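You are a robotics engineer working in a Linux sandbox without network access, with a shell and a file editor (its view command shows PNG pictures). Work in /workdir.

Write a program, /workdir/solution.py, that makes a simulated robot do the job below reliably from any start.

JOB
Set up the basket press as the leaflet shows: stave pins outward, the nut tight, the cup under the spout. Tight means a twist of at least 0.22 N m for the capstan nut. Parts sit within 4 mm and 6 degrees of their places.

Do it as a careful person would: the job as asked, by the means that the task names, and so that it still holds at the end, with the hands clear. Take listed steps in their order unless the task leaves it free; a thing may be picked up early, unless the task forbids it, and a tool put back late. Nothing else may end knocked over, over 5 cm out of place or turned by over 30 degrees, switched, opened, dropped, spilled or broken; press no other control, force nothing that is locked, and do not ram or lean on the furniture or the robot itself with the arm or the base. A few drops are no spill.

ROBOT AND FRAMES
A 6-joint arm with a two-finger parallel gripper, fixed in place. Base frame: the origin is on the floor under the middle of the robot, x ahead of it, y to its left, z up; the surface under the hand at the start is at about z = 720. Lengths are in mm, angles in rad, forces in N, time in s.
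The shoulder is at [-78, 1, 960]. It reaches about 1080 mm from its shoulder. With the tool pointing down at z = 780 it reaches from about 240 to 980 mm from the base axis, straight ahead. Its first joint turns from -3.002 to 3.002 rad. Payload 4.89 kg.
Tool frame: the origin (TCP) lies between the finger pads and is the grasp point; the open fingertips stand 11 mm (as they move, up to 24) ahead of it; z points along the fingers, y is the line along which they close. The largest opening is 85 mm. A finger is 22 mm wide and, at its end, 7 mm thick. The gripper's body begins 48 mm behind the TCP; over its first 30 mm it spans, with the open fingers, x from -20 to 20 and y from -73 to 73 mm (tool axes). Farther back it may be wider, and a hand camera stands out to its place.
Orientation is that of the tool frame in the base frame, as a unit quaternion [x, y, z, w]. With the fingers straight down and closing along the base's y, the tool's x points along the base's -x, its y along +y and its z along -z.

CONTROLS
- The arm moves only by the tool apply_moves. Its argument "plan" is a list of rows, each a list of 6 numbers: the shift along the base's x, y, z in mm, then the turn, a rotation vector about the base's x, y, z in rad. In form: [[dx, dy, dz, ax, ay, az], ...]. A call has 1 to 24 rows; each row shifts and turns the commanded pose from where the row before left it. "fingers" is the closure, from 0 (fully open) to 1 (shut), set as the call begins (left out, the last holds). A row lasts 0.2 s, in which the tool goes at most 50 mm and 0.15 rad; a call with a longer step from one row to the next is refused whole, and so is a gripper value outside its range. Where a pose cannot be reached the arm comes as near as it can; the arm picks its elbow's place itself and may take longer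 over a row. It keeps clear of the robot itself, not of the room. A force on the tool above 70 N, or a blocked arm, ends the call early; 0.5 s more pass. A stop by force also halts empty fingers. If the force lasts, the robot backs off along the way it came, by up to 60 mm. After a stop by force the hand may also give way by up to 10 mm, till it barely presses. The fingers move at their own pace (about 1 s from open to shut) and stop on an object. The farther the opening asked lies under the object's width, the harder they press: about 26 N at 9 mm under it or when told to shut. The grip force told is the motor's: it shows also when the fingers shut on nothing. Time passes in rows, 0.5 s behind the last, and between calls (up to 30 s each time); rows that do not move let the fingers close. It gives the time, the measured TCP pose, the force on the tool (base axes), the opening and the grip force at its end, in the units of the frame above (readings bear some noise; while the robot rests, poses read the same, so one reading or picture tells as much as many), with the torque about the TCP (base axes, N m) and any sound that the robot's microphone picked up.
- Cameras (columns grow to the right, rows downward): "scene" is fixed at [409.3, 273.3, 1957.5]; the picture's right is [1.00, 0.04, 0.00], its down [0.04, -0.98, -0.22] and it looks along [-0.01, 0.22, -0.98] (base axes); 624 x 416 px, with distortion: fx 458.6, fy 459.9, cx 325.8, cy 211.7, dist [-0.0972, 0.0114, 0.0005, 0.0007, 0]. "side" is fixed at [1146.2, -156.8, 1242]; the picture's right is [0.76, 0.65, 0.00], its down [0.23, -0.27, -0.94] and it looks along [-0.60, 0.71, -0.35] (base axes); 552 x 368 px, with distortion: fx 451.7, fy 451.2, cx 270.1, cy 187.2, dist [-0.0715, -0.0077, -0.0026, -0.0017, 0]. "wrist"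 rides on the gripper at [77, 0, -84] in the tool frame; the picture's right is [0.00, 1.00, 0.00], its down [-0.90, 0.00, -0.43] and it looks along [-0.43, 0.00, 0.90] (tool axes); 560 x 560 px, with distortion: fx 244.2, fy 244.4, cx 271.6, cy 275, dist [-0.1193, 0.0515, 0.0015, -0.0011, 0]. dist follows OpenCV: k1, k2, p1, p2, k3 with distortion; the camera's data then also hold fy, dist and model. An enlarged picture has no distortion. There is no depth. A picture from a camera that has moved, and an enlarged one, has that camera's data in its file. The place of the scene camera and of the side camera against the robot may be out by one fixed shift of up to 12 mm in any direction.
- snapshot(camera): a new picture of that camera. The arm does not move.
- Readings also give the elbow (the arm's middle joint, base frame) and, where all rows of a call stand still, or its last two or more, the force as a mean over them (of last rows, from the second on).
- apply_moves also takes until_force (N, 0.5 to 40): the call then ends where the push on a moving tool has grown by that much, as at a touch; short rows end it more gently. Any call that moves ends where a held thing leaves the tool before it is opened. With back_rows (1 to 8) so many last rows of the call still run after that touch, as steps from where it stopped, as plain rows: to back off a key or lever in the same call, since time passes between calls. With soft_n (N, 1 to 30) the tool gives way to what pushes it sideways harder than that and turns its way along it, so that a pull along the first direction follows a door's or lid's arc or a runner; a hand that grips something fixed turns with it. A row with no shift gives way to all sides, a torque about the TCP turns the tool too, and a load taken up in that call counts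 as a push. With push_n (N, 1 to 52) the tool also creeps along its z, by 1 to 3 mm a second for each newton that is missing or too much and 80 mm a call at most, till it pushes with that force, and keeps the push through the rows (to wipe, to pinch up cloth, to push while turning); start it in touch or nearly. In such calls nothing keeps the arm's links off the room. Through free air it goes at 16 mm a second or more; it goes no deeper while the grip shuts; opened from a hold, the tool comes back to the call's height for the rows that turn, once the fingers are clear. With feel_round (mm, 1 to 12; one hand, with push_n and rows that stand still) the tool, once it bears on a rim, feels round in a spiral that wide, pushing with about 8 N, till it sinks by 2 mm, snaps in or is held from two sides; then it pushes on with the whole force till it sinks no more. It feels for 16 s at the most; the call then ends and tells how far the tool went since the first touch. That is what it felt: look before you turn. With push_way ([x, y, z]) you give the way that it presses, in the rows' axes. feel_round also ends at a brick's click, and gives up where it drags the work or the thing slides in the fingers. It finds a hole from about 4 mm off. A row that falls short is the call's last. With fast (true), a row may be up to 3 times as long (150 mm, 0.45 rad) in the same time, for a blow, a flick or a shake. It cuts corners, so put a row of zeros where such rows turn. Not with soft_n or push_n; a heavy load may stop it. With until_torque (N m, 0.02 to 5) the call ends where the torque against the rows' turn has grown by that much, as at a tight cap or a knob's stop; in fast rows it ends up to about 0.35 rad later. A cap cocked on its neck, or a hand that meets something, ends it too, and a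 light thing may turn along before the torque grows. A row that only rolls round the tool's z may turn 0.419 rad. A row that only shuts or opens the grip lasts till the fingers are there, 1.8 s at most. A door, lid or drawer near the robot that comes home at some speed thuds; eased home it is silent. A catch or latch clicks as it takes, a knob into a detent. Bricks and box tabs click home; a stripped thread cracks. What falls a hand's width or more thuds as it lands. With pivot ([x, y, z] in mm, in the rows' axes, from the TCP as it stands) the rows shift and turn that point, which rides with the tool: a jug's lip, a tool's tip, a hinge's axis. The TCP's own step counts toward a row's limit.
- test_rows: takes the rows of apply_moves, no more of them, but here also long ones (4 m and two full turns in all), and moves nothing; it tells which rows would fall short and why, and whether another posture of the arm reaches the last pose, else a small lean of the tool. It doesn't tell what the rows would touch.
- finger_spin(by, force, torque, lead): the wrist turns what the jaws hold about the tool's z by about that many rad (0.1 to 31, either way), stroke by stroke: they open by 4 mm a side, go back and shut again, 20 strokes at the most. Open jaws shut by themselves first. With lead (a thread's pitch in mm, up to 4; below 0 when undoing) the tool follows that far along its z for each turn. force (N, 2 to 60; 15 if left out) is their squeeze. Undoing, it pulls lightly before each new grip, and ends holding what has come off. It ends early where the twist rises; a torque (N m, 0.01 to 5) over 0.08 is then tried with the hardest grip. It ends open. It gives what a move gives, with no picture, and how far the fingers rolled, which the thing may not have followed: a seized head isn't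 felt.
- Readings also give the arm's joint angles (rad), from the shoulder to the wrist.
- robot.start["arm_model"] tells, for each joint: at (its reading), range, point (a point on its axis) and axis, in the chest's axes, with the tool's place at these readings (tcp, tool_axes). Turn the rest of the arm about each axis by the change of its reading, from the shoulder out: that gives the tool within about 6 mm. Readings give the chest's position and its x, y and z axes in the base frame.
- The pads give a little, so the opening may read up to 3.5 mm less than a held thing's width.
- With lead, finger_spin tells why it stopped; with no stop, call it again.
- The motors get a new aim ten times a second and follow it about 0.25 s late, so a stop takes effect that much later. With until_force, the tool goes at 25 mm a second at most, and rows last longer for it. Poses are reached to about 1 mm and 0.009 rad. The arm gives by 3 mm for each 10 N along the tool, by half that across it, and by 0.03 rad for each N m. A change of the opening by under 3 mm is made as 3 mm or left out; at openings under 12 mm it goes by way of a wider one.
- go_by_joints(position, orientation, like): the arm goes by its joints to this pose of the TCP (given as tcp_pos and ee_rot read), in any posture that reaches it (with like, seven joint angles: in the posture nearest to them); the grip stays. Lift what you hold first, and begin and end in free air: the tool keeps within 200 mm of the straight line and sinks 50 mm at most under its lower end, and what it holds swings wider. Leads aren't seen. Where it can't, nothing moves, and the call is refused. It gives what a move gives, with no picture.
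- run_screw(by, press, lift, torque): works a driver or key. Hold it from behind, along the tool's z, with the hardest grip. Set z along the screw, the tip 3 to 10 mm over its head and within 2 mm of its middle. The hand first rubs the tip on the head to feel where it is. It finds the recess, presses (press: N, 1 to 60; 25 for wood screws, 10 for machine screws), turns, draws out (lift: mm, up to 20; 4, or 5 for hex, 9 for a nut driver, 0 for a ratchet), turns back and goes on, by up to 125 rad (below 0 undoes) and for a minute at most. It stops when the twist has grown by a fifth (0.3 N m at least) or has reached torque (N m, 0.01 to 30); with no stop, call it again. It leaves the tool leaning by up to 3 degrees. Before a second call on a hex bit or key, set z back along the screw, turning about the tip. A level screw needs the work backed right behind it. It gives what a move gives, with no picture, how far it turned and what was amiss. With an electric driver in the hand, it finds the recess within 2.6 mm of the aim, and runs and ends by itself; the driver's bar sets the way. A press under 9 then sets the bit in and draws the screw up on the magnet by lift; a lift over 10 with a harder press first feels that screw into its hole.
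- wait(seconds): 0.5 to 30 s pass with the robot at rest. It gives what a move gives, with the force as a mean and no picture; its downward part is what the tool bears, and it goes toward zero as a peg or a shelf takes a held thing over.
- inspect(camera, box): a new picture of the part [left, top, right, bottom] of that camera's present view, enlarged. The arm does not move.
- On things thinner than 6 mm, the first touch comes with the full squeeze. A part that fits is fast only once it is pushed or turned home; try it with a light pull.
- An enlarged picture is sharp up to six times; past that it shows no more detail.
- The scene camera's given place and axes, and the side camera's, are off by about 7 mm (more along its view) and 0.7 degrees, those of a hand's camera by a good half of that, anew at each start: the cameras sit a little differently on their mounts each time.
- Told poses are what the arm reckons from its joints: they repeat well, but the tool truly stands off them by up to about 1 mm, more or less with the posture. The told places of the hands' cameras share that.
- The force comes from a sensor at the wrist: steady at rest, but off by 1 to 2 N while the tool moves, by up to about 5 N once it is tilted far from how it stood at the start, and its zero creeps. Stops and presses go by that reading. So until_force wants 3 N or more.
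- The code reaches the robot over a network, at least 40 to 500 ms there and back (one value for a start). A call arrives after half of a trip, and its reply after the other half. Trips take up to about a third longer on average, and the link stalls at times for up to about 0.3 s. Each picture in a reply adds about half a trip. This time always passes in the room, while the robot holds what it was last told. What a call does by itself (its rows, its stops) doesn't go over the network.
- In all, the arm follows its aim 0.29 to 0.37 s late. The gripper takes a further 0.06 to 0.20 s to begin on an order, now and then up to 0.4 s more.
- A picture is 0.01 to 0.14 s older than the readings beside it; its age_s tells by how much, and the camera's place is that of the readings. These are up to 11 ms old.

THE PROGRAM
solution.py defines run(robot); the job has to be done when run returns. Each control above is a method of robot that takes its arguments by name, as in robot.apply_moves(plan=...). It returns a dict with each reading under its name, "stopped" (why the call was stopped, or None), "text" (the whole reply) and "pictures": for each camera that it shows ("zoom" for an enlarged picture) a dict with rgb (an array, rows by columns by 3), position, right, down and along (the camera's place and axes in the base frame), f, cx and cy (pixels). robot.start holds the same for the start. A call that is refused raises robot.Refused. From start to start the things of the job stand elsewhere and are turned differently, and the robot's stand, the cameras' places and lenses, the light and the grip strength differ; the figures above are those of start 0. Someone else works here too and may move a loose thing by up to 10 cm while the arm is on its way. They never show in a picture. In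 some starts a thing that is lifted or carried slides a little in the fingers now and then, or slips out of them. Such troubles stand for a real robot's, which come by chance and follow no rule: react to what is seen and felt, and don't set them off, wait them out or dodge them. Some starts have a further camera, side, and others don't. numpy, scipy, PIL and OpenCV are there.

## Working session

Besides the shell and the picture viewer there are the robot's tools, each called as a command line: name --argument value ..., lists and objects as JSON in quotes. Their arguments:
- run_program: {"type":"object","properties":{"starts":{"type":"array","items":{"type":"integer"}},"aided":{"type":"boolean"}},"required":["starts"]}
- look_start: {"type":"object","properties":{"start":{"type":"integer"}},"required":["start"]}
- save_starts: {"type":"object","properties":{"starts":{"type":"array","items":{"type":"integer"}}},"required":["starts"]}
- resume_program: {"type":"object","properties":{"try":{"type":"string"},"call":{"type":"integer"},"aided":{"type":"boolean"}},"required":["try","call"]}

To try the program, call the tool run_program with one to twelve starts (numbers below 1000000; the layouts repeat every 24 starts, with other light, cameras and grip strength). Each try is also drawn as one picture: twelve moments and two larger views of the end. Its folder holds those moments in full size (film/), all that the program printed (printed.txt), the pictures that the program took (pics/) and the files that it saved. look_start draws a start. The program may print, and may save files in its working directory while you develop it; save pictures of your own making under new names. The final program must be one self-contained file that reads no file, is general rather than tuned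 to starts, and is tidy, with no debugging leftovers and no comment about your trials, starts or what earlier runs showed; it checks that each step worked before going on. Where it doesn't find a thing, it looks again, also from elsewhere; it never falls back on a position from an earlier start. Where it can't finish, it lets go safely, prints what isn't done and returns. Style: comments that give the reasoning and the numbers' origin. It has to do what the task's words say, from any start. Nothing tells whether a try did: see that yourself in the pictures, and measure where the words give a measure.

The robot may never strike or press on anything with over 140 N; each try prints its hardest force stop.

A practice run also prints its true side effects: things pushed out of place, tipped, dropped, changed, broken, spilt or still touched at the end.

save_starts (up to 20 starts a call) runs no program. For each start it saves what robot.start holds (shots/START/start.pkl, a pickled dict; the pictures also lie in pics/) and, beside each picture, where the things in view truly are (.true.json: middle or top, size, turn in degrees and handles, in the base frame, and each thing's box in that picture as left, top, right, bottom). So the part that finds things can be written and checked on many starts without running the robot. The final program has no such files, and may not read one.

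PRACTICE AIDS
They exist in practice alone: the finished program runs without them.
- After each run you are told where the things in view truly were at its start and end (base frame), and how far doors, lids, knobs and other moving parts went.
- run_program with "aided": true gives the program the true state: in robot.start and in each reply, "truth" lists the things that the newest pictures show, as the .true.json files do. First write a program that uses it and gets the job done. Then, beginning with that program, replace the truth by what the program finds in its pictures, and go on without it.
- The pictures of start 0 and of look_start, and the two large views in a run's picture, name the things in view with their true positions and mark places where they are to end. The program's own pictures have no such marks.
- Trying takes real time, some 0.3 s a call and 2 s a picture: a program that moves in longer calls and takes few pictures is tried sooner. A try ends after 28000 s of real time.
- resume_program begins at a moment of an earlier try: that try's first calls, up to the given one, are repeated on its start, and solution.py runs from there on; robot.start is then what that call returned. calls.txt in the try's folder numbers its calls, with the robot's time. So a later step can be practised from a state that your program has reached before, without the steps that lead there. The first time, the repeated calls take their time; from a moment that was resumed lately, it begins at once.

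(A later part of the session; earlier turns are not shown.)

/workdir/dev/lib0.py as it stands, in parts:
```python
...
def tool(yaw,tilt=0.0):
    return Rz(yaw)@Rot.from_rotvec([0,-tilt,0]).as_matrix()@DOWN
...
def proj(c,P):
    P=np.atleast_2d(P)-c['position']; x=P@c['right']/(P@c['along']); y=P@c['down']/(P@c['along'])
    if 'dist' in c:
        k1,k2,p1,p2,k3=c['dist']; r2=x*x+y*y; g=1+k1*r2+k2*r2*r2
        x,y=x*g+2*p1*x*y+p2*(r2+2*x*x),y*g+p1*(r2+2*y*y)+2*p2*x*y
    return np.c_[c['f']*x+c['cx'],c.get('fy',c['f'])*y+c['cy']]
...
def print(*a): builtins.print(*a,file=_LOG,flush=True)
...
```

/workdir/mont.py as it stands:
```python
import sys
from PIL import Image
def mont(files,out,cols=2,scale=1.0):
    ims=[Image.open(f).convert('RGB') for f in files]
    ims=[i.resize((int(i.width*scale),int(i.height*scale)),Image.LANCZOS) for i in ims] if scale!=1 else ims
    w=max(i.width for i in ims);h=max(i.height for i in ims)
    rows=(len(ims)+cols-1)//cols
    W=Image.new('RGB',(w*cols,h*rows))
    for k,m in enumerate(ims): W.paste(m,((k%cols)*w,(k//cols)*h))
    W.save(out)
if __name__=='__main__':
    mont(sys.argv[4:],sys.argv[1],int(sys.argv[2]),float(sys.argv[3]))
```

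View /workdir/pics/a.png

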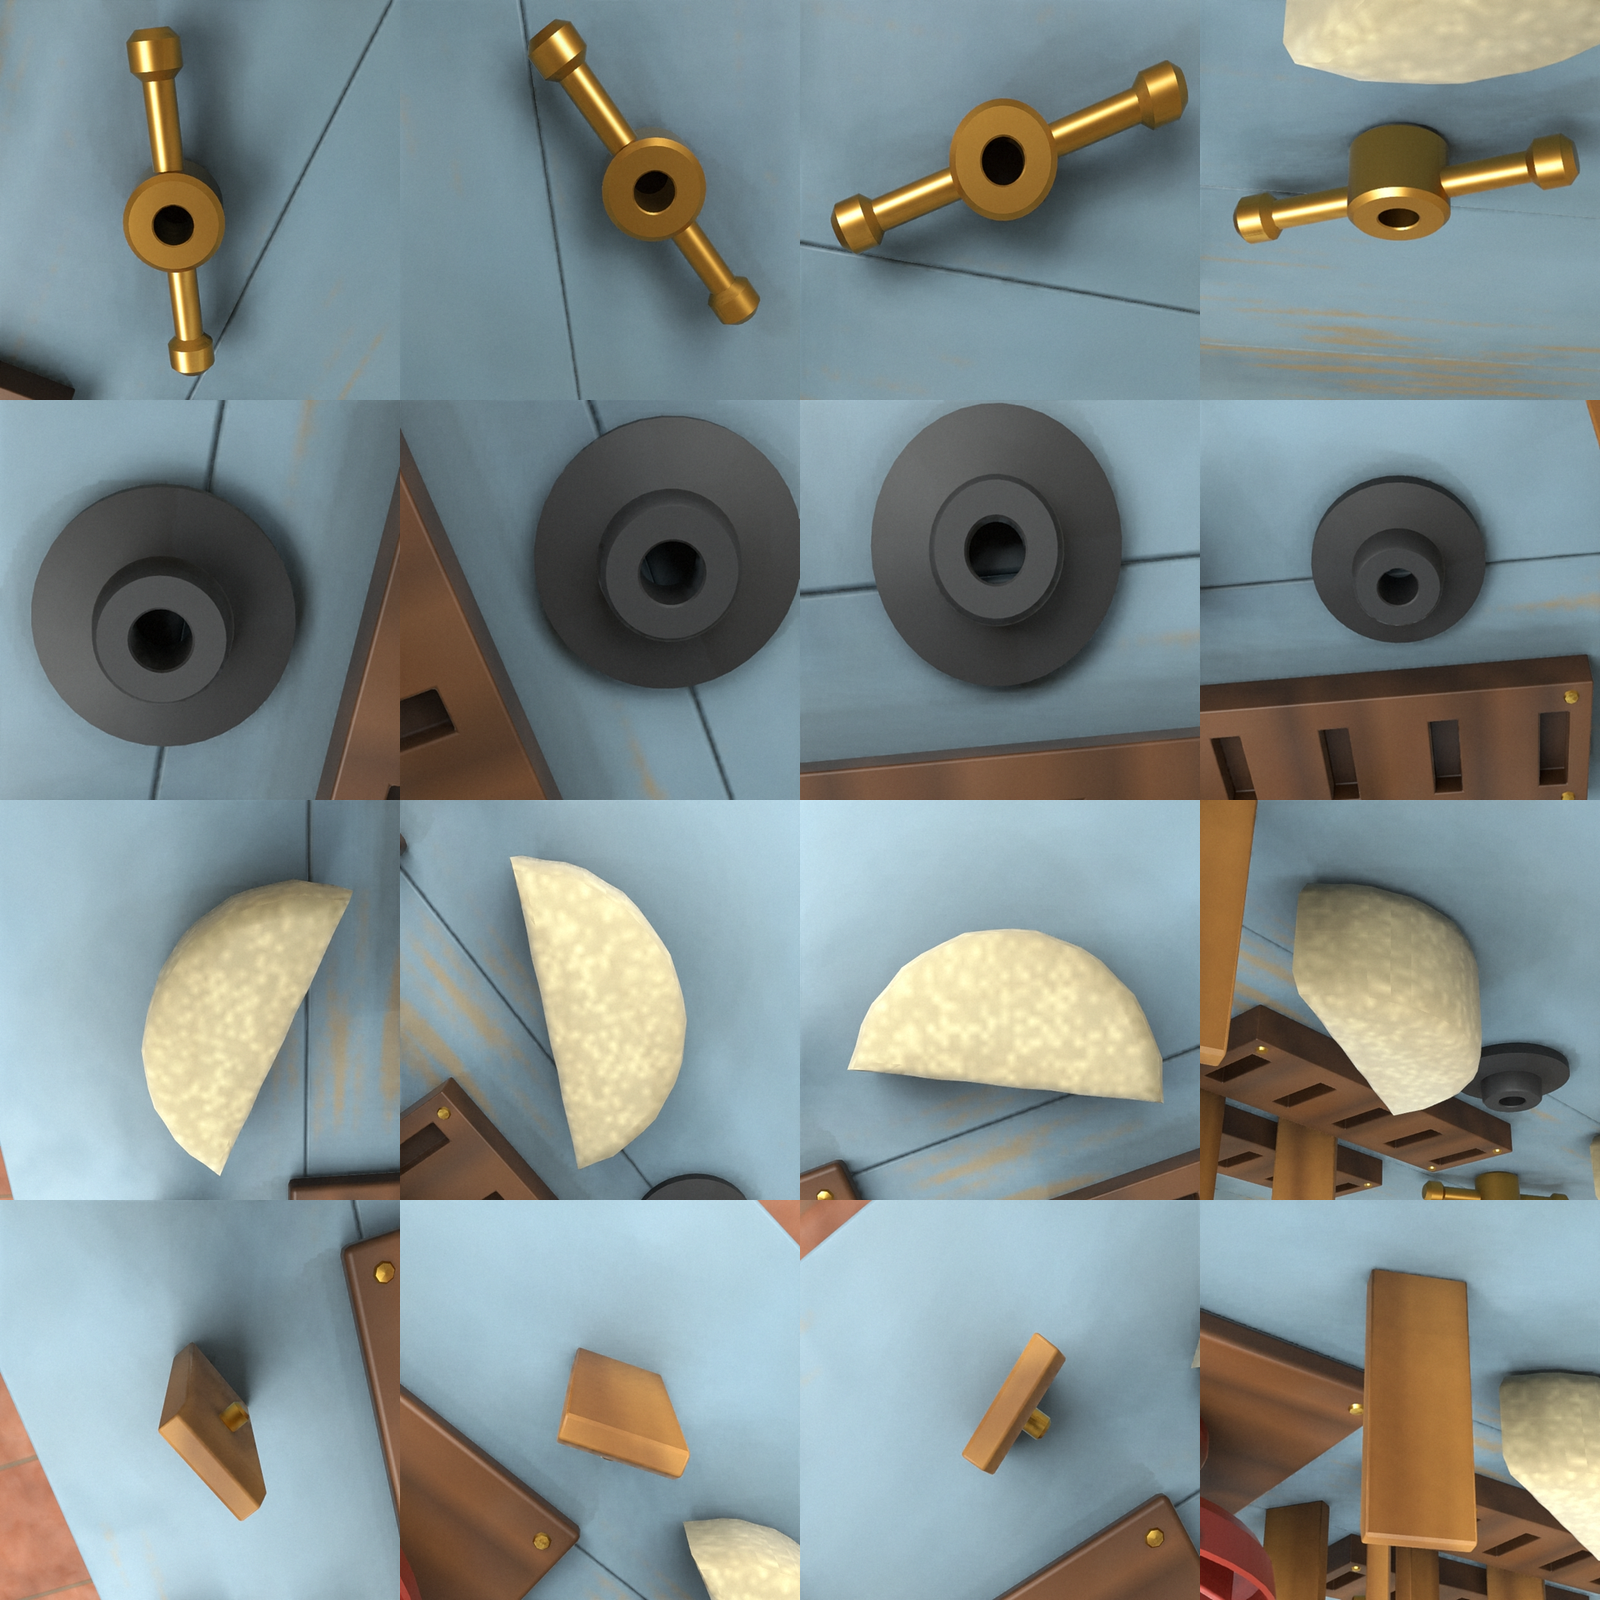

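View /workdir/pics/b.png

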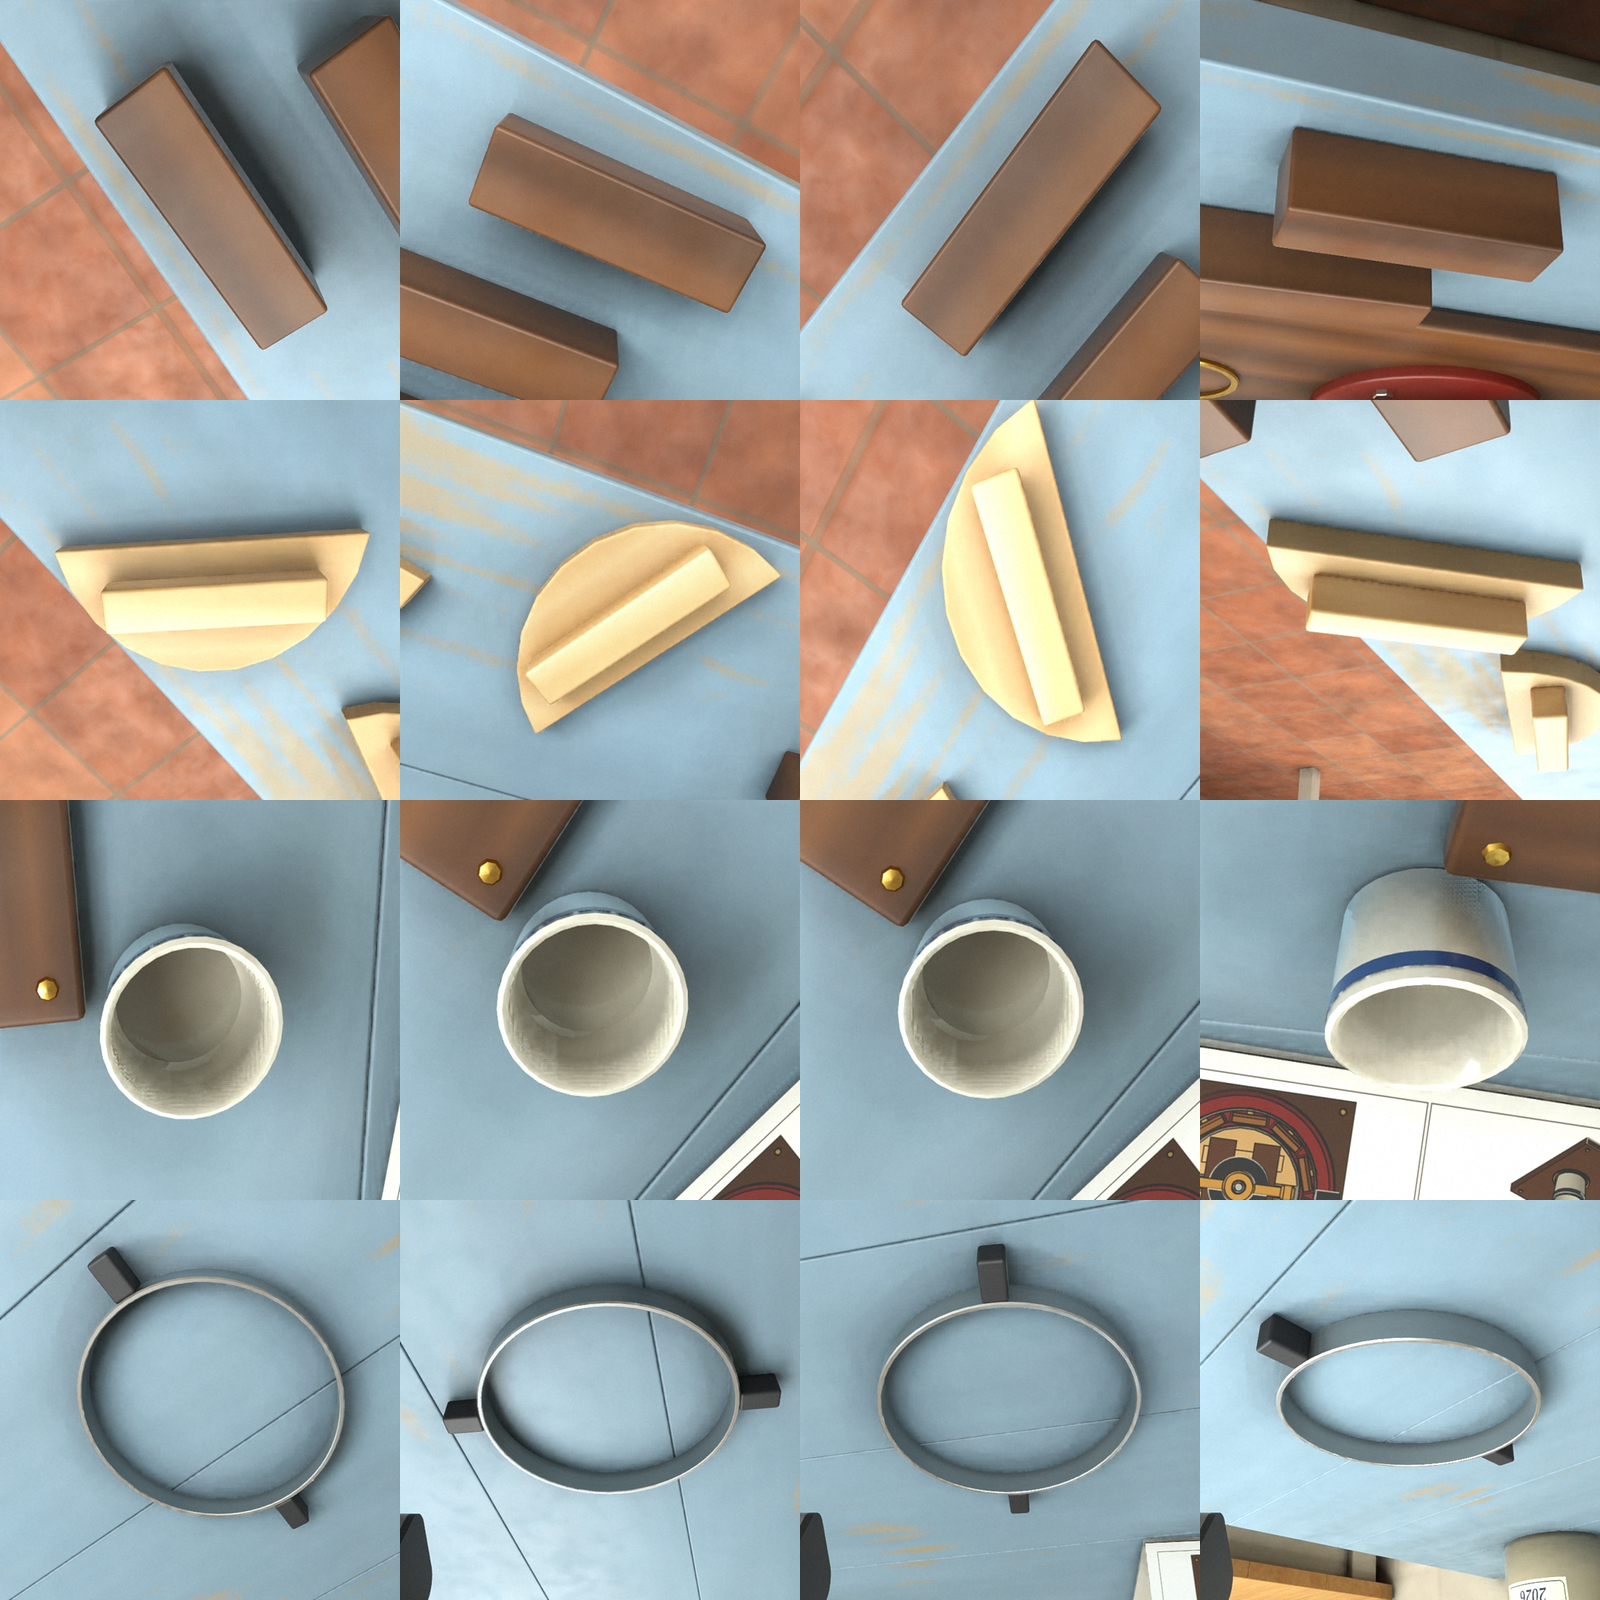

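```bash
cd /workdir
cat > dev/vis0.py <<'EOF'
import numpy as np, cv2, pickle
from scipy.spatial.transform import Rotation as Rot
from scipy.optimize import least_squares
np.set_printoptions(suppress=True,precision=2,linewidth=200)
def rot(v): return Rot.from_rotvec(v).as_matrix()
def pose(p=(0,0,0),R=np.eye(3)):
    T=np.eye(4);T[:3,:3]=R;T[:3,3]=p;return T
def flat(x,y,z,yaw): return pose((x,y,z),rot([0,0,yaw]))
def apply(T,P): return np.asarray(P,float)@T[:3,:3].T+T[:3,3]
class View:
    mount=np.zeros(6)
    def __init__(s,pic,wrist=True):
        s.pic=pic;s.rgb=pic['rgb'];s.wrist=wrist
        R=np.c_[pic['right'],pic['down'],pic['along']];u,_,vt=np.linalg.svd(R)
        s.told=pose(pic['position'],u@vt);s.f=np.array([pic['f'],pic.get('fy',pic['f'])]);s.c=np.array([pic['cx'],pic['cy']]);s.dist=np.array(pic.get('dist',np.zeros(5)),float)
        s.img=cv2.GaussianBlur(s.rgb.astype(np.float32),(0,0),0.8)
    @property
    def T(s): return s.told@pose(View.mount[:3],rot(View.mount[3:])) if s.wrist else s.told
    def proj(s,P):
        T=s.T;Q=(np.asarray(P,float)-T[:3,3])@T[:3,:3];n=Q[...,:2]/Q[...,2:]
        if s.dist.any():
            x,y=n[...,0],n[...,1];k1,k2,p1,p2,_=s.dist;r2=x*x+y*y;g=1+k1*r2+k2*r2*r2
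            n=np.stack([x*g+2*p1*x*y+p2*(r2+2*x*x),y*g+p1*(r2+2*y*y)+2*p2*x*y],-1)
        return n*s.f+s.c
    def ray(s,uv):
        K=np.array([[s.f[0],0,s.c[0]],[0,s.f[1],s.c[1]],[0,0,1]])
        n=cv2.undistortPoints(np.array(uv,float).reshape(-1,1,2),K,s.dist)[:,0]
        return np.c_[n,np.ones(len(n))]@s.T[:3,:3].T
    def onz(s,uv,z):
        d=s.ray(uv);o=s.T[:3,3];return o+d*((z-o[2])/d[:,2])[:,None]
    def at(s,uv,img=None):
        img=s.img if img is None else img
        return cv2.remap(img,uv[...,0].astype(np.float32),uv[...,1].astype(np.float32),cv2.INTER_LINEAR,borderMode=cv2.BORDER_REPLICATE)
def tri(obs):
    A=np.zeros((3,3));b=np.zeros(3)
    for v,uv in obs:
        d=v.ray(uv)[0];d/=np.linalg.norm(d);M=np.eye(3)-np.outer(d,d);A+=M;b+=M@v.T[:3,3]
    return np.linalg.solve(A,b)
class Mesh:
    def __init__(s,lofts,step=3.0,counts=None):
        tris=[];E=[]
        for rings,closed in lofts:
            rings=np.array(rings,float);K,N,_=rings.shape;V=rings.reshape(-1,3)
            faces=[[k*N+i,k*N+(i+1)%N,(k+1)%K*N+(i+1)%N,(k+1)%K*N+i] for k in range(K if closed else K-1) for i in range(N)]
            if not closed: faces+=[list(range(N))[::-1],list(range((K-1)*N,K*N))]
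            adj={}
            for f in faces:
                Q=V[f];n=np.cross(Q,np.roll(Q,-1,0)).sum(0);n/=np.linalg.norm(n)+1e-12
                tris+=[Q[[0,i,i+1]] for i in range(1,len(f)-1)]
                for a,b in zip(f,f[1:]+f[:1]): adj.setdefault((min(a,b),max(a,b)),[]).append(n)
            E+=[(V[a],V[b],*n) for (a,b),n in adj.items()]
        s.tris=np.array(tris);E=np.array(E)
        L=np.linalg.norm(E[:,1]-E[:,0],axis=1)
        s.counts=np.maximum(1,np.round(L/step).astype(int)) if counts is None else counts
        i=np.repeat(np.arange(len(E)),s.counts);t=np.concatenate([(np.arange(c)+.5)/c for c in s.counts])[:,None]
        s.P=E[i,0]*(1-t)+E[i,1]*t;s.Tn=(E[i,1]-E[i,0])/(L[i,None]+1e-9);s.n1=E[i,2];s.n2=E[i,3];s.sharp=(s.n1*s.n2).sum(1)<.8
    def visible(s,eye,crease=True):
        v=eye-s.P;f1=(v*s.n1).sum(1)>0;f2=(v*s.n2).sum(1)>0
        k=np.flatnonzero((f1!=f2)|(f1&f2&s.sharp&crease))
        k=k[~hidden(s.P[k]+.15*(s.n1[k]+s.n2[k]),eye,s.tris)]
        return k,(f1!=f2)[k]
def hidden(P,eye,tris):
    d=P-eye;a,e1,e2=tris[:,0],tris[:,1]-tris[:,0],tris[:,2]-tris[:,0];o=eye-a
    n=np.cross(e2,e1);q=np.cross(o,e1);det=d@n.T;det[np.abs(det)<1e-9]=1e-9
    u=d@np.cross(e2,o).T/det;v=d@q.T/det;t=(e2*q).sum(1)/det
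    return ((u>=0)&(v>=0)&(u+v<=1)&(t>0)&(t<.999)).any(1)
def circle(r,z,n=32,ph=0): a=np.arange(n)*2*np.pi/n+ph;return np.c_[r*np.cos(a),r*np.sin(a),np.full(n,z)]
def lathe(prof,closed=False,n=32,T=np.eye(4)): return [apply(T,circle(r,z,n)) for r,z in prof],closed
def box(x0,x1,y0,y1,z0,z1,T=np.eye(4)): return [apply(T,[(x0,y0,z),(x1,y0,z),(x1,y1,z),(x0,y1,z)]) for z in(z0,z1)],False
def search(v,P,Tn,w):
    uv=v.proj(P);t=v.proj(P+Tn*.5)-uv;t/=np.linalg.norm(t,axis=1)[:,None]+1e-9;n=np.c_[-t[:,1],t[:,0]]
    o=np.arange(-w-1,w+1.01,.5);G=uv[:,None]+n[:,None]*o[None,:,None]
    pr=sum(v.at(G+k*t[:,None]) for k in(-1.5,0,1.5))/3
    g=np.linalg.norm(pr[:,2:]-pr[:,:-2],axis=2);o=o[1:-1]
    pk=np.zeros_like(g);pk[:,1:-1]=np.where((g[:,1:-1]>=g[:,2:])&(g[:,1:-1]>=g[:,:-2]),g[:,1:-1],0)
    j=np.clip(np.argmax(np.sqrt(pk)*np.exp(-.5*(o/(w*.8))**2),1),1,len(o)-2);r=np.arange(len(j))
    a,b,c=g[r,j-1],g[r,j],g[r,j+1];d=o[j]+.25*np.clip((a-c)/np.minimum(a-2*b+c,-1e-6),-1,1)
    h,W=v.rgb.shape[:2];ok=(uv[:,0]>w)&(uv[:,0]<W-w)&(uv[:,1]>w)&(uv[:,1]<h-w)&(pk[r,j]>3)
    return uv+n*d[:,None],n,np.where(ok,np.minimum(b,20)/20,0)
def fitmodel(views,build,par,free,mount=False,ws=(12,8,5,3,2,2),step=2.5,crease=True):
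    par=dict(par)
    for w in ws:
        lofts,T=build(par);m=Mesh(lofts,step);obs=[]
        for v in views:
            k,sil=m.visible(apply(np.linalg.inv(T),v.T[:3,3]),crease)
            obs.append((v,k,*search(v,apply(T,m.P[k]),m.Tn[k]@T[:3,:3].T,w)))
        def res(x):
            p=dict(par);p.update(zip(free,x))
            if mount: View.mount=x[len(free):].copy()
            lofts,T=build(p);P=apply(T,Mesh(lofts,step,m.counts).P)
            return np.concatenate([((v.proj(P[k])-q)*n).sum(1)*wt for v,k,q,n,wt in obs])
        x=np.r_[[par[k] for k in free],View.mount if mount else []]
        for it in range(2):
            r=res(x);J=np.array([(res(x+1e-4*e)-r)/1e-4 for e in np.eye(len(x))]).T
            dx=np.zeros(len(x))
            for _ in range(6):
                W=1/(1+((r+J@dx)/(w/5))**2);dx=-np.linalg.solve(J.T@(J*W[:,None])+np.eye(len(x))*1e-1,J.T@(W*r))
            x=x+dx
        r=res(x);par.update(zip(free,x))
    print({k:round(float(par[k]),3 if k=='yaw' else 2) for k in free},'med px %.2f'%np.median(np.abs(r[r!=0])),*(['mount',View.mount[:3],np.degrees(View.mount[3:])] if mount else []))
    return par
def draw(views,lofts,T,out,cols=2,scale=1.3):
    m=Mesh(lofts,1.5);ims=[]
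    for v in views:
        im=cv2.resize(v.rgb,None,fx=scale,fy=scale,interpolation=cv2.INTER_CUBIC)
        k,sil=m.visible(apply(np.linalg.inv(T),v.T[:3,3]))
        for p in (v.proj(apply(T,m.P[k]))+.5)*scale-.5: cv2.circle(im,tuple(np.round(p*16).astype(int).clip(-99999,99999).tolist()),10,(0,255,0),-1,cv2.LINE_AA,4)
        ims.append(im)
    sheet(ims,out,cols)
def sheet(ims,out,cols):
    h=max(i.shape[0] for i in ims);w=max(i.shape[1] for i in ims)
    W=np.zeros((h*((len(ims)+cols-1)//cols),w*cols,3),np.uint8)
    for k,i in enumerate(ims): W[k//cols*h:k//cols*h+i.shape[0],k%cols*w:k%cols*w+i.shape[1]]=i
    cv2.imwrite(out,W[...,::-1])
EOF
cat > dev/m1.py <<'EOF'
from vis0 import *
L5=pickle.load(open('../runs/005_start0/log.pkl','rb'));L6=pickle.load(open('../runs/006_start0/log.pkl','rb'))
V=[View(l['pic']) for l in L5 if l['cam']=='wrist' and 'dist' not in l['pic'] and l['pic']['f']<900]+[View(l['pic']) for l in L6 if l['name']=='press']
def build(p):
    lofts=[lathe([(p['rf'],p['zf']-2),(p['rf'],p['zf'])],n=48),box(-p['lr'],p['lr'],-p['wr'],p['wr'],p['zf'],p['zr']),lathe([(p['rs'],p['zr']),(p['rs'],p['zs'])],n=16)]
    return lofts,flat(p['x'],p['y'],0,p['yaw'])
p=dict(x=433,y=624,yaw=0,rf=62,zf=808,lr=55,wr=6,zr=814,rs=6,zs=950)
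draw(V[:2]+V[-2:],*build(p),'../pics/a.png',2,1.0)
print(len(V))
p=fitmodel(V,build,p,['x','y','rf','zf'],mount=True,ws=(20,14,10,6))
p=fitmodel(V,build,p,list(p),mount=True,ws=(10,6,4,3,2))
draw(V[:2]+V[-2:],*build(p),'../pics/a.png',2,1.2)
EOF
cd dev; time python3 m1.py
```

```text
10
{'x': 432.8, 'y': 617.73, 'rf': 67.03, 'zf': 807.95} med px 1.50 mount [ -8.84  -1.84 -12.35] [-0.1   1.3   0.58]
{'x': 433.37, 'y': 616.8, 'yaw': -0.007, 'rf': 66.67, 'zf': 807.77, 'lr': 59.09, 'wr': 2.79, 'zr': 811.21, 'rs': 6.42, 'zs': 938.26} med px 0.45 mount [-8.58 -9.2  -9.04] [-1.18  0.99  0.49]
real	0m2.202s
user	0m2.349s
sys	0m0.204s
```

View /workdir/pics/a.png

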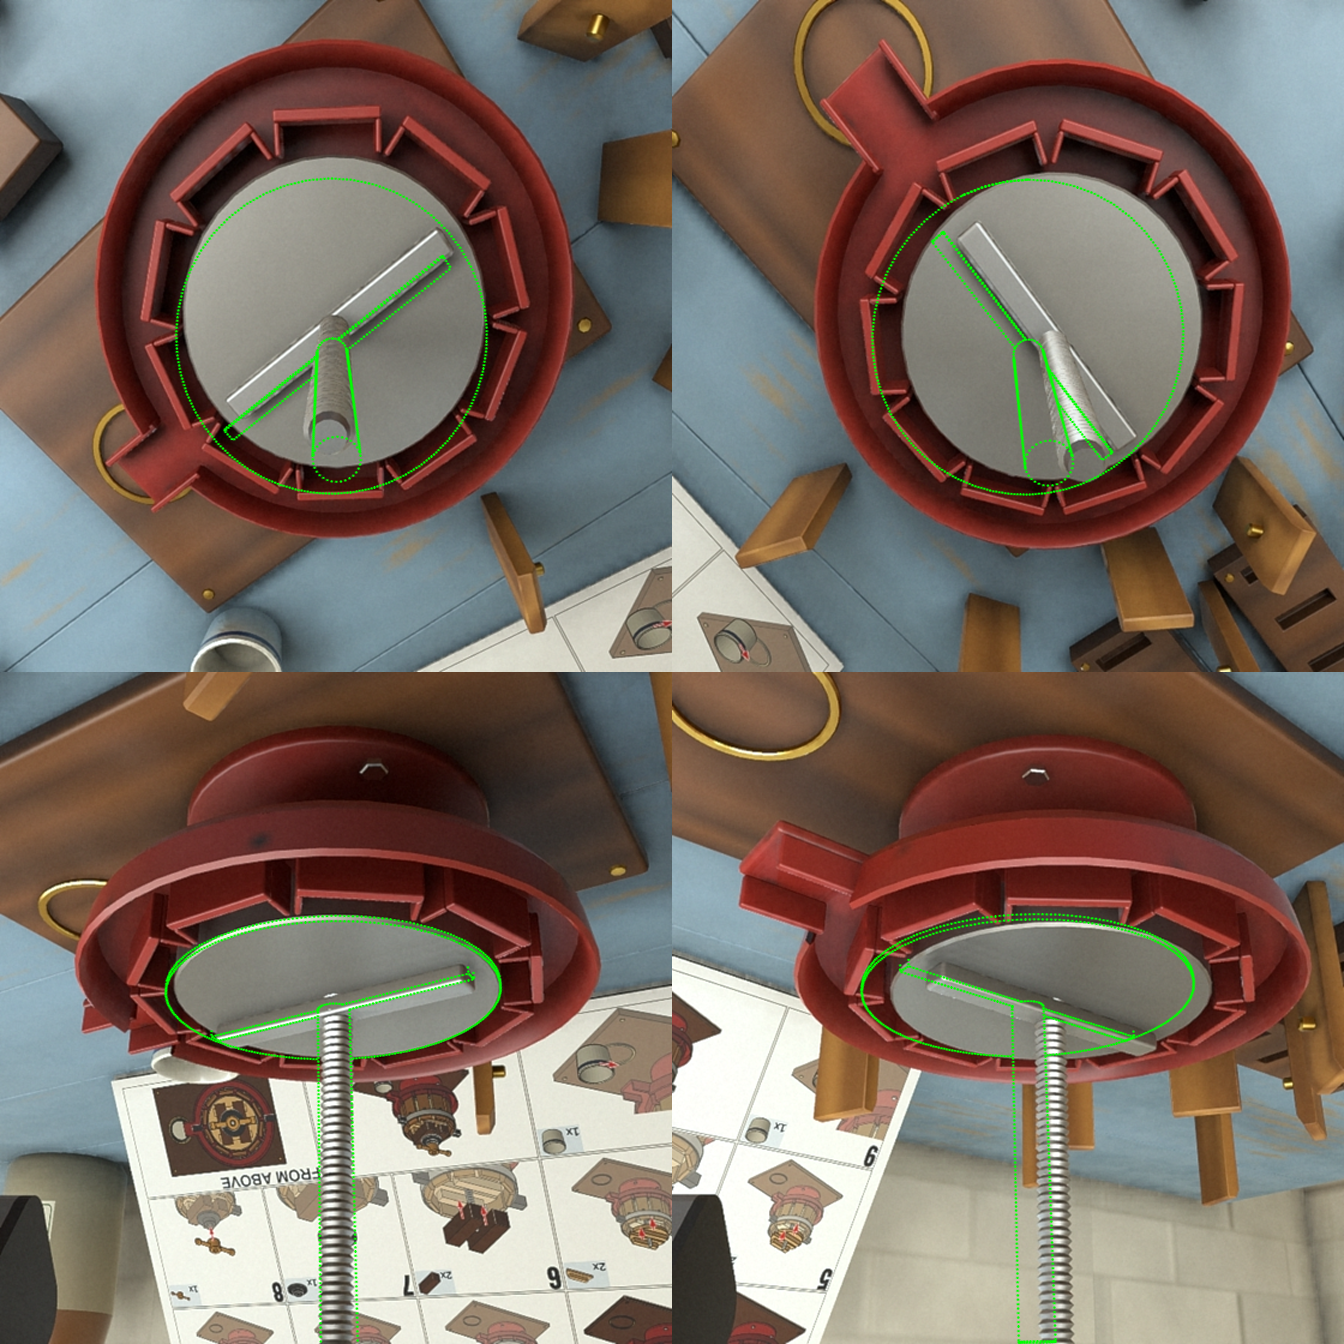

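```bash
cd /workdir/dev; cat > m1.py <<'EOF'
from vis0 import *
L5=pickle.load(open('../runs/005_start0/log.pkl','rb'));L6=pickle.load(open('../runs/006_start0/log.pkl','rb'))
V=[View(l['pic']) for l in L5 if l['cam']=='wrist' and 'dist' not in l['pic'] and l['pic']['f']<900]+[View(l['pic']) for l in L6 if l['name']=='press']
obs=[]
for v in V[:8]:
    a=np.linspace(0,2*np.pi,90,endpoint=False);r=np.arange(45,85,.2)
    G=v.proj(np.stack([433+np.cos(a)[:,None]*r,624+np.sin(a)[:,None]*r,np.full((90,len(r)),808)],-1))
    c=v.at(G);lum=c[...,1];g=np.log(lum[:,:-4]+10)-np.log(lum[:,4:]+10)
    j=g.argmax(1)+2;obs.append((v,G[np.arange(90),j]))
def res(x):
    View.mount=np.r_[x[4:7],x[7:]/300]
    return np.r_[np.concatenate([np.linalg.norm(v.onz(uv,x[2])[:,:2]-x[:2],axis=1)-x[3] for v,uv in obs]),x[4:7]/10,x[7:]/5]
s=least_squares(res,[433,624,808,62,0,0,0,0,0,0],loss='cauchy',f_scale=.3);print(s.x,np.median(abs(s.fun)));res(s.x)
def build(p):
    lofts=[lathe([(p['rf'],p['zf']-2),(p['rf'],p['zf'])],n=48),box(-p['lr'],p['lr'],-p['wr'],p['wr'],p['zf'],p['zr']),lathe([(p['rs'],p['zr']),(p['rs'],p['zs'])],n=16)]
    return lofts,flat(p['x'],p['y'],0,p['yaw'])
p=dict(x=s.x[0],y=s.x[1],yaw=0,rf=s.x[3],zf=s.x[2],lr=55,wr=6,zr=s.x[2]+6,rs=6,zs=950)
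p=fitmodel(V,build,p,['yaw','lr','wr','zr','zs'],ws=(14,10,6,4))
p=fitmodel(V,build,p,list(p),mount=True,ws=(5,4,3,2))
draw(V[:2]+V[-2:],*build(p),'../pics/a.png',2,1.0)
pickle.dump((p,View.mount),open('m1.pkl','wb'))
EOF
time python3 m1.py
```

```text
[430.52 610.8  807.74  61.55  -5.23  -2.06   5.77   0.65   0.69  -2.7 ] 0.21323434158672683
{'yaw': 0.001, 'lr': 52.72, 'wr': 5.24, 'zr': 816.77, 'zs': 950.32} med px 0.79
{'x': 430.45, 'y': 610.84, 'yaw': 0.002, 'rf': 61.03, 'zf': 809.5, 'lr': 52.87, 'wr': 5.44, 'zr': 817.34, 'rs': 5.96, 'zs': 949.99} med px 0.41 mount [-5.37 -2.86  3.98] [-0.12  0.14 -0.48]
real	0m1.612s
user	0m1.770s
sys	0m0.160s
```

View /workdir/pics/a.png

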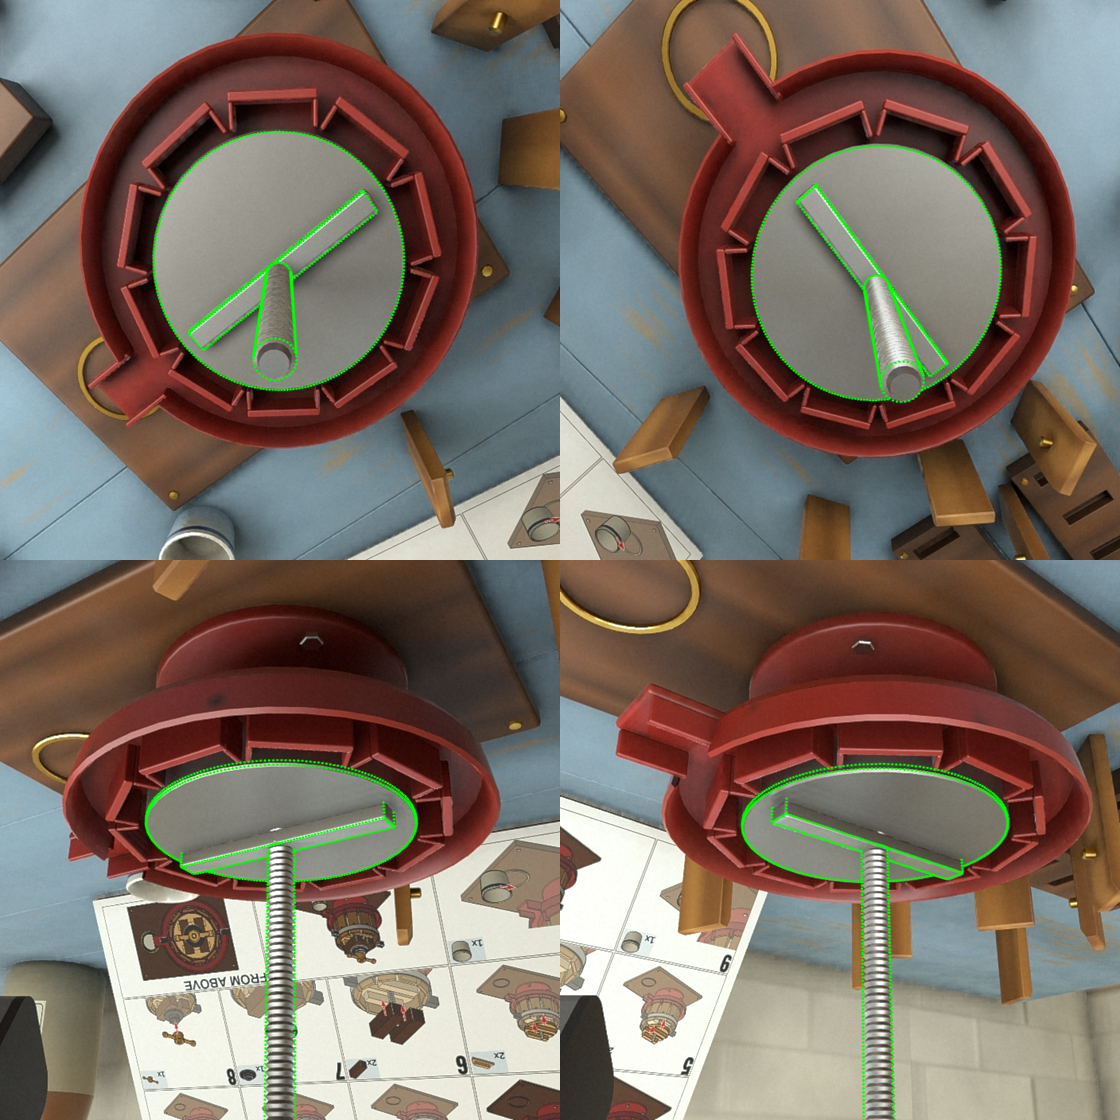

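```bash
cd /workdir/dev; cat >> vis0.py <<'EOF'
def ortho(v,T,x0,x1,y0,y1,z,res=.25,grid=10,plane='xy'):
    xs=np.arange(x0,x1,res);ys=np.arange(y1,y0,-res);X,Y=np.meshgrid(xs,ys);Z=np.full_like(X,z)
    P=np.stack({'xy':[X,Y,Z],'xz':[X,Z,Y],'yz':[Z,X,Y]}[plane],-1)
    im=v.at(v.proj(apply(T,P)),v.rgb).copy()
    for x in range(int(np.ceil(x0/grid))*grid,int(x1)+1,grid):
        for y in range(int(np.ceil(y0/grid))*grid,int(y1)+1,grid):
            cv2.circle(im,(int(round((x-x0)/res)),int(round((y1-y)/res))),1,(0,255,0),-1)
        if (x//grid)%2==0: cv2.putText(im,str(x),(int((x-x0)/res)-8,12),0,.35,(255,255,0))
    for y in range(int(np.ceil(y0/grid))*grid,int(y1)+1,grid):
        if (y//grid)%2==0: cv2.putText(im,str(y),(0,int((y1-y)/res)+4),0,.35,(255,255,0))
    return im
EOF
cat > m2.py <<'EOF'
from vis0 import *
L5=pickle.load(open('../runs/005_start0/log.pkl','rb'));L6=pickle.load(open('../runs/006_start0/log.pkl','rb'))
V=[View(l['pic']) for l in L5 if l['cam']=='wrist' and 'dist' not in l['pic'] and l['pic']['f']<900]+[View(l['pic']) for l in L6 if l['name']=='press']
p,View.mount=pickle.load(open('m1.pkl','rb'))
T=flat(p['x'],p['y'],0,p['yaw'])
ims=[ortho(V[1],T,-10,170,-110,110,807,.3),ortho(V[6],T,-120,200,-120,120,732,.4),ortho(V[9],T,-120,200,715,870,0,.4,plane='xz')]
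sheet(ims,'../pics/a.png',2)
EOF
python3 m2.py
```

```text
(no output)
```

View /workdir/pics/a.png

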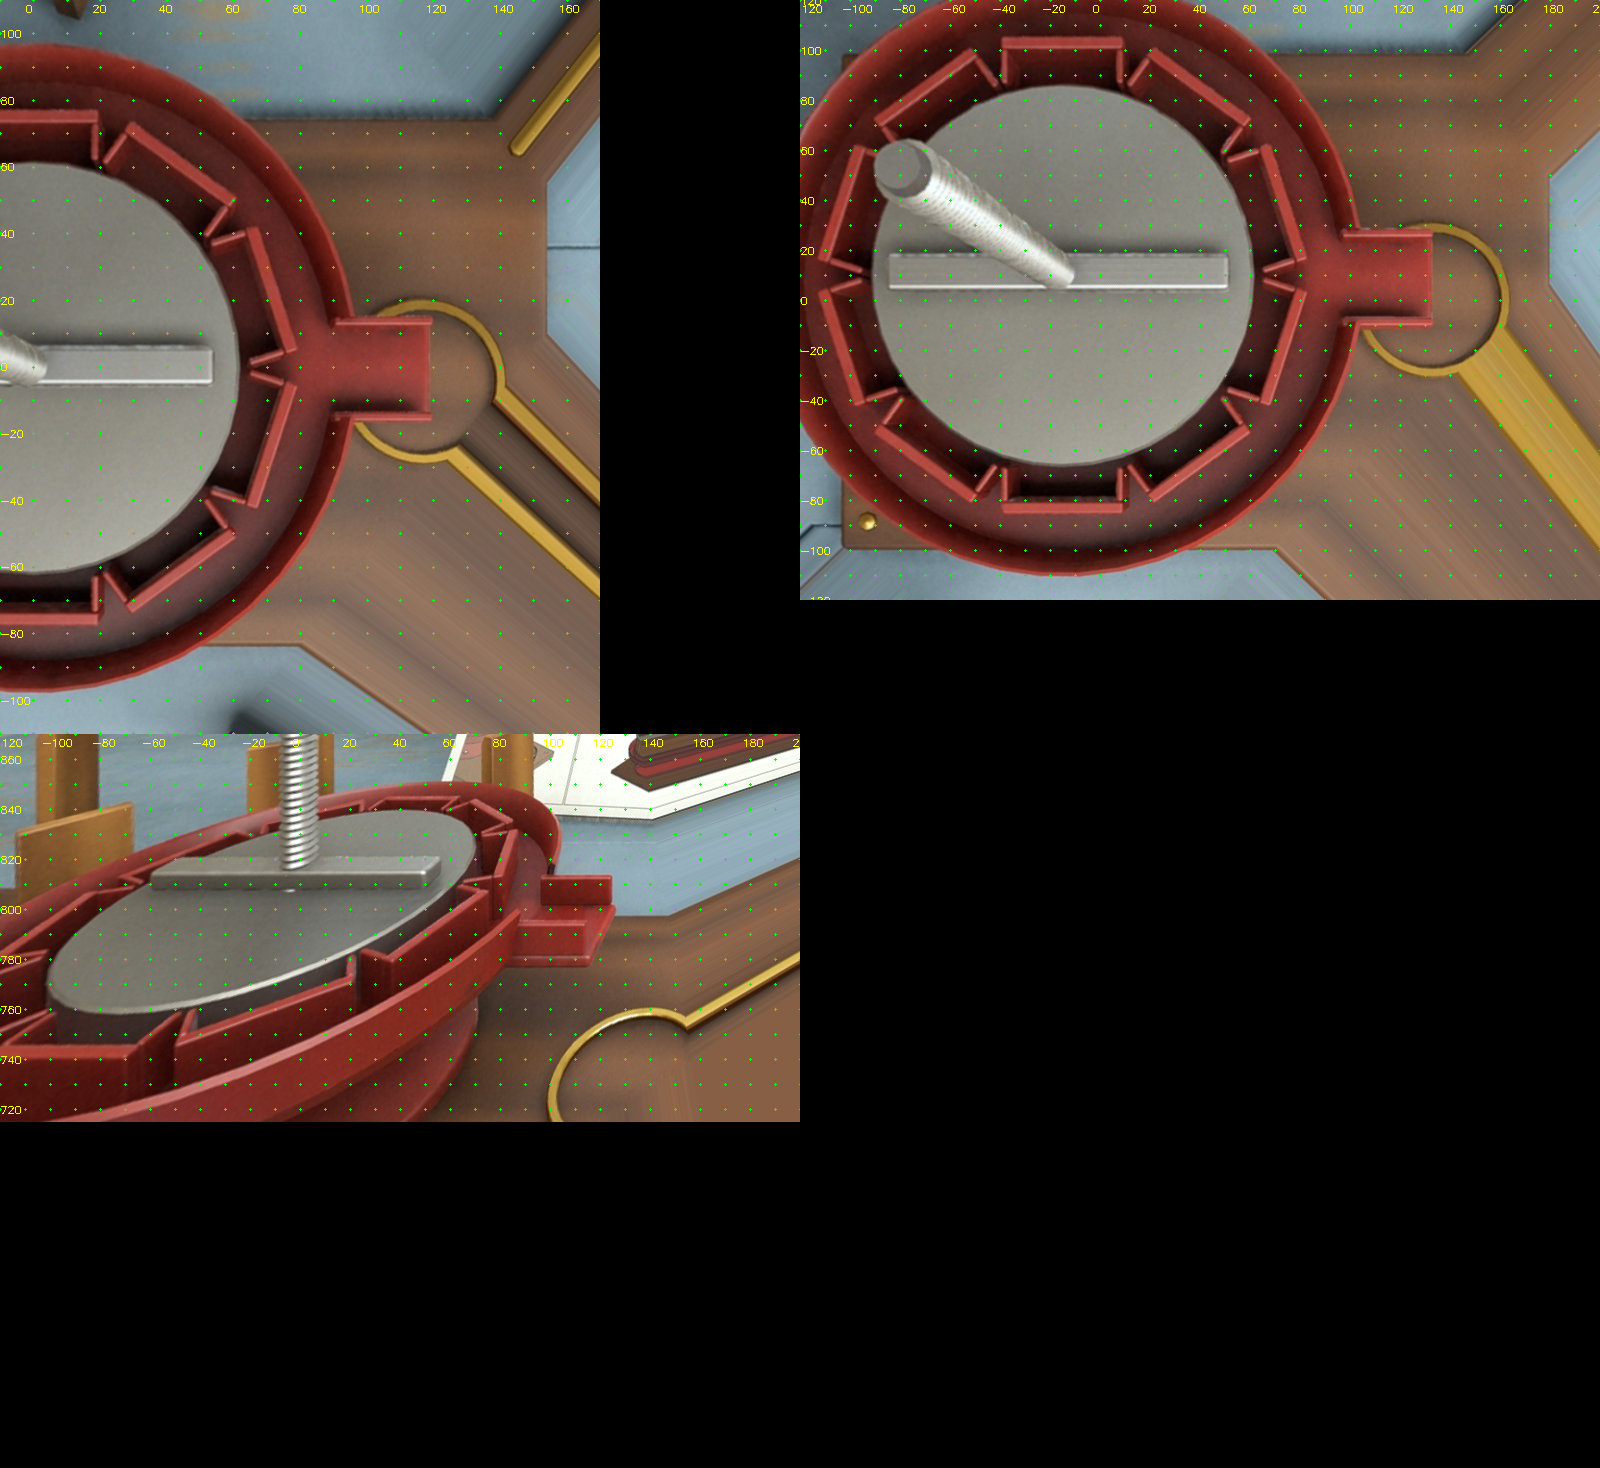

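```bash
cd /workdir/dev; cat > m3.py <<'EOF'
from vis0 import *
L5=pickle.load(open('../runs/005_start0/log.pkl','rb'));L6=pickle.load(open('../runs/006_start0/log.pkl','rb'))
V=[View(l['pic']) for l in L5 if l['cam']=='wrist' and 'dist' not in l['pic']]+[View(l['pic']) for l in L6 if l['name']=='press']
p,View.mount=pickle.load(open('m1.pkl','rb'))
def build(p):
    lofts=[lathe([(p['rf'],793),(p['rf'],p['zf']-.8),(p['rf']-.8,p['zf'])],n=48),box(-p['lr'],p['lr'],-p['wr'],p['wr'],p['zf']-1,p['zr']),lathe([(p['rs'],p['zr']),(p['rs'],p['zs']-p['cz']),(p['rs2'],p['zs'])],n=16)]
    for k in range(10):
        T=flat(0,0,0,np.radians(18+36*k))
        lofts+=[box(p['pi'],p['po'],-p['pw2'],p['pw2'],p['zt'],p['zp'],T),box(p['pe'],p['pi'],p['pw'],p['pw2'],p['zt'],p['zp'],T),box(p['pe'],p['pi'],-p['pw2'],-p['pw'],p['zt'],p['zp'],T)]
    lofts+=[lathe([(30,780),(p['rb'],p['zb']),(p['ro'],p['zo']),(p['ro']-p['tw'],p['zo']),(p['ri'],p['zt']),(30,p['zt'])],True,48)]
    lofts+=[box(p['bx0'],p['bx1'],-p['by'],p['by'],720,p['bz']),lathe([(p['gi'],p['bz']),(p['go'],p['bz']),(p['go'],p['gz']),(p['gi'],p['gz'])],True,32,flat(p['gx'],0,0,0))]
    lofts+=[box(90,p['sx'],-p['sy'],p['sy'],p['sz0'],p['sz1']),box(94,p['sx'],p['sy']-2,p['sy'],p['sz1'],p['sz2']),box(94,p['sx'],-p['sy'],-p['sy']+2,p['sz1'],p['sz2'])]
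    return lofts,flat(p['x'],p['y'],0,p['yaw'])
p.update(cz=3,rs2=4.3,zs=952,pi=73.8,po=77,pw=17.6,pw2=19.4,pe=65,zt=793,zp=806,rb=94,zb=790,ro=97,zo=808,tw=2,ri=91,bx0=-103,bx1=179,by=100,bz=732,gi=28,go=30.5,gz=733.5,gx=133,sx=119,sy=15.5,sz0=789,sz1=792,sz2=804)
fr=[k for k in p if k not in('x','y','yaw')]
p=fitmodel(V,build,p,fr,ws=(6,4),step=4)
p=fitmodel(V,build,p,list(p),mount=True,ws=(3,2.5,2),step=4)
draw([V[2],V[1],V[-3],V[-1]],*build(p),'../pics/a.png',2,1.25)
pickle.dump((p,View.mount),open('m3.pkl','wb'))
EOF
time python3 m3.py
```

```text
{'rf': 61.46, 'zf': 809.66, 'lr': 52.96, 'wr': 5.37, 'zr': 817.32, 'rs': 5.95, 'zs': 955.01, 'cz': 4.98, 'rs2': 4.06, 'pi': 73.03, 'po': 76.59, 'pw': 17.7, 'pw2': 19.26, 'pe': 62.77, 'zt': 791.26, 'zp': 808.87, 'rb': 93.04, 'zb': 789.16, 'ro': 96.97, 'zo': 808.12, 'tw': 0.62, 'ri': 91.38, 'bx0': -104.07, 'bx1': 178.77, 'by': 99.71, 'bz': 731.18, 'gi': 27.71, 'go': 30.54, 'gz': 732.24, 'gx': 132.93, 'sx': 120.12, 'sy': 15.5, 'sz0': 788.37, 'sz1': 792.9, 'sz2': 803.97} med px 0.59
{'x': 430.41, 'y': 610.71, 'yaw': 0.002, 'rf': 61.54, 'zf': 810.47, 'lr': 53.07, 'wr': 5.28, 'zr': 817.91, 'rs': 5.98, 'zs': 954.83, 'cz': 5.18, 'rs2': 4.07, 'pi': 72.85, 'po': 76.41, 'pw': 17.68, 'pw2': 19.32, 'pe': 61.92, 'zt': 792.43, 'zp': 810.36, 'rb': 92.52, 'zb': 788.97, 'ro': 97.2, 'zo': 808.61, 'tw': 0.8, 'ri': 91.23, 'bx0': -104.86, 'bx1': 179.47, 'by': 99.57, 'bz': 731.37, 'gi': 27.58, 'go': 30.5, 'gz': 733.13, 'gx': 133.04, 'sx': 120.21, 'sy': 15.55, 'sz0': 788.77, 'sz1': 793.23, 'sz2': 804.29} med px 0.40 mount [-5.51 -3.38  3.32] [-0.28  0.15 -0.45]
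real	0m19.104s
user	0m22.792s
sys	0m1.729s
```

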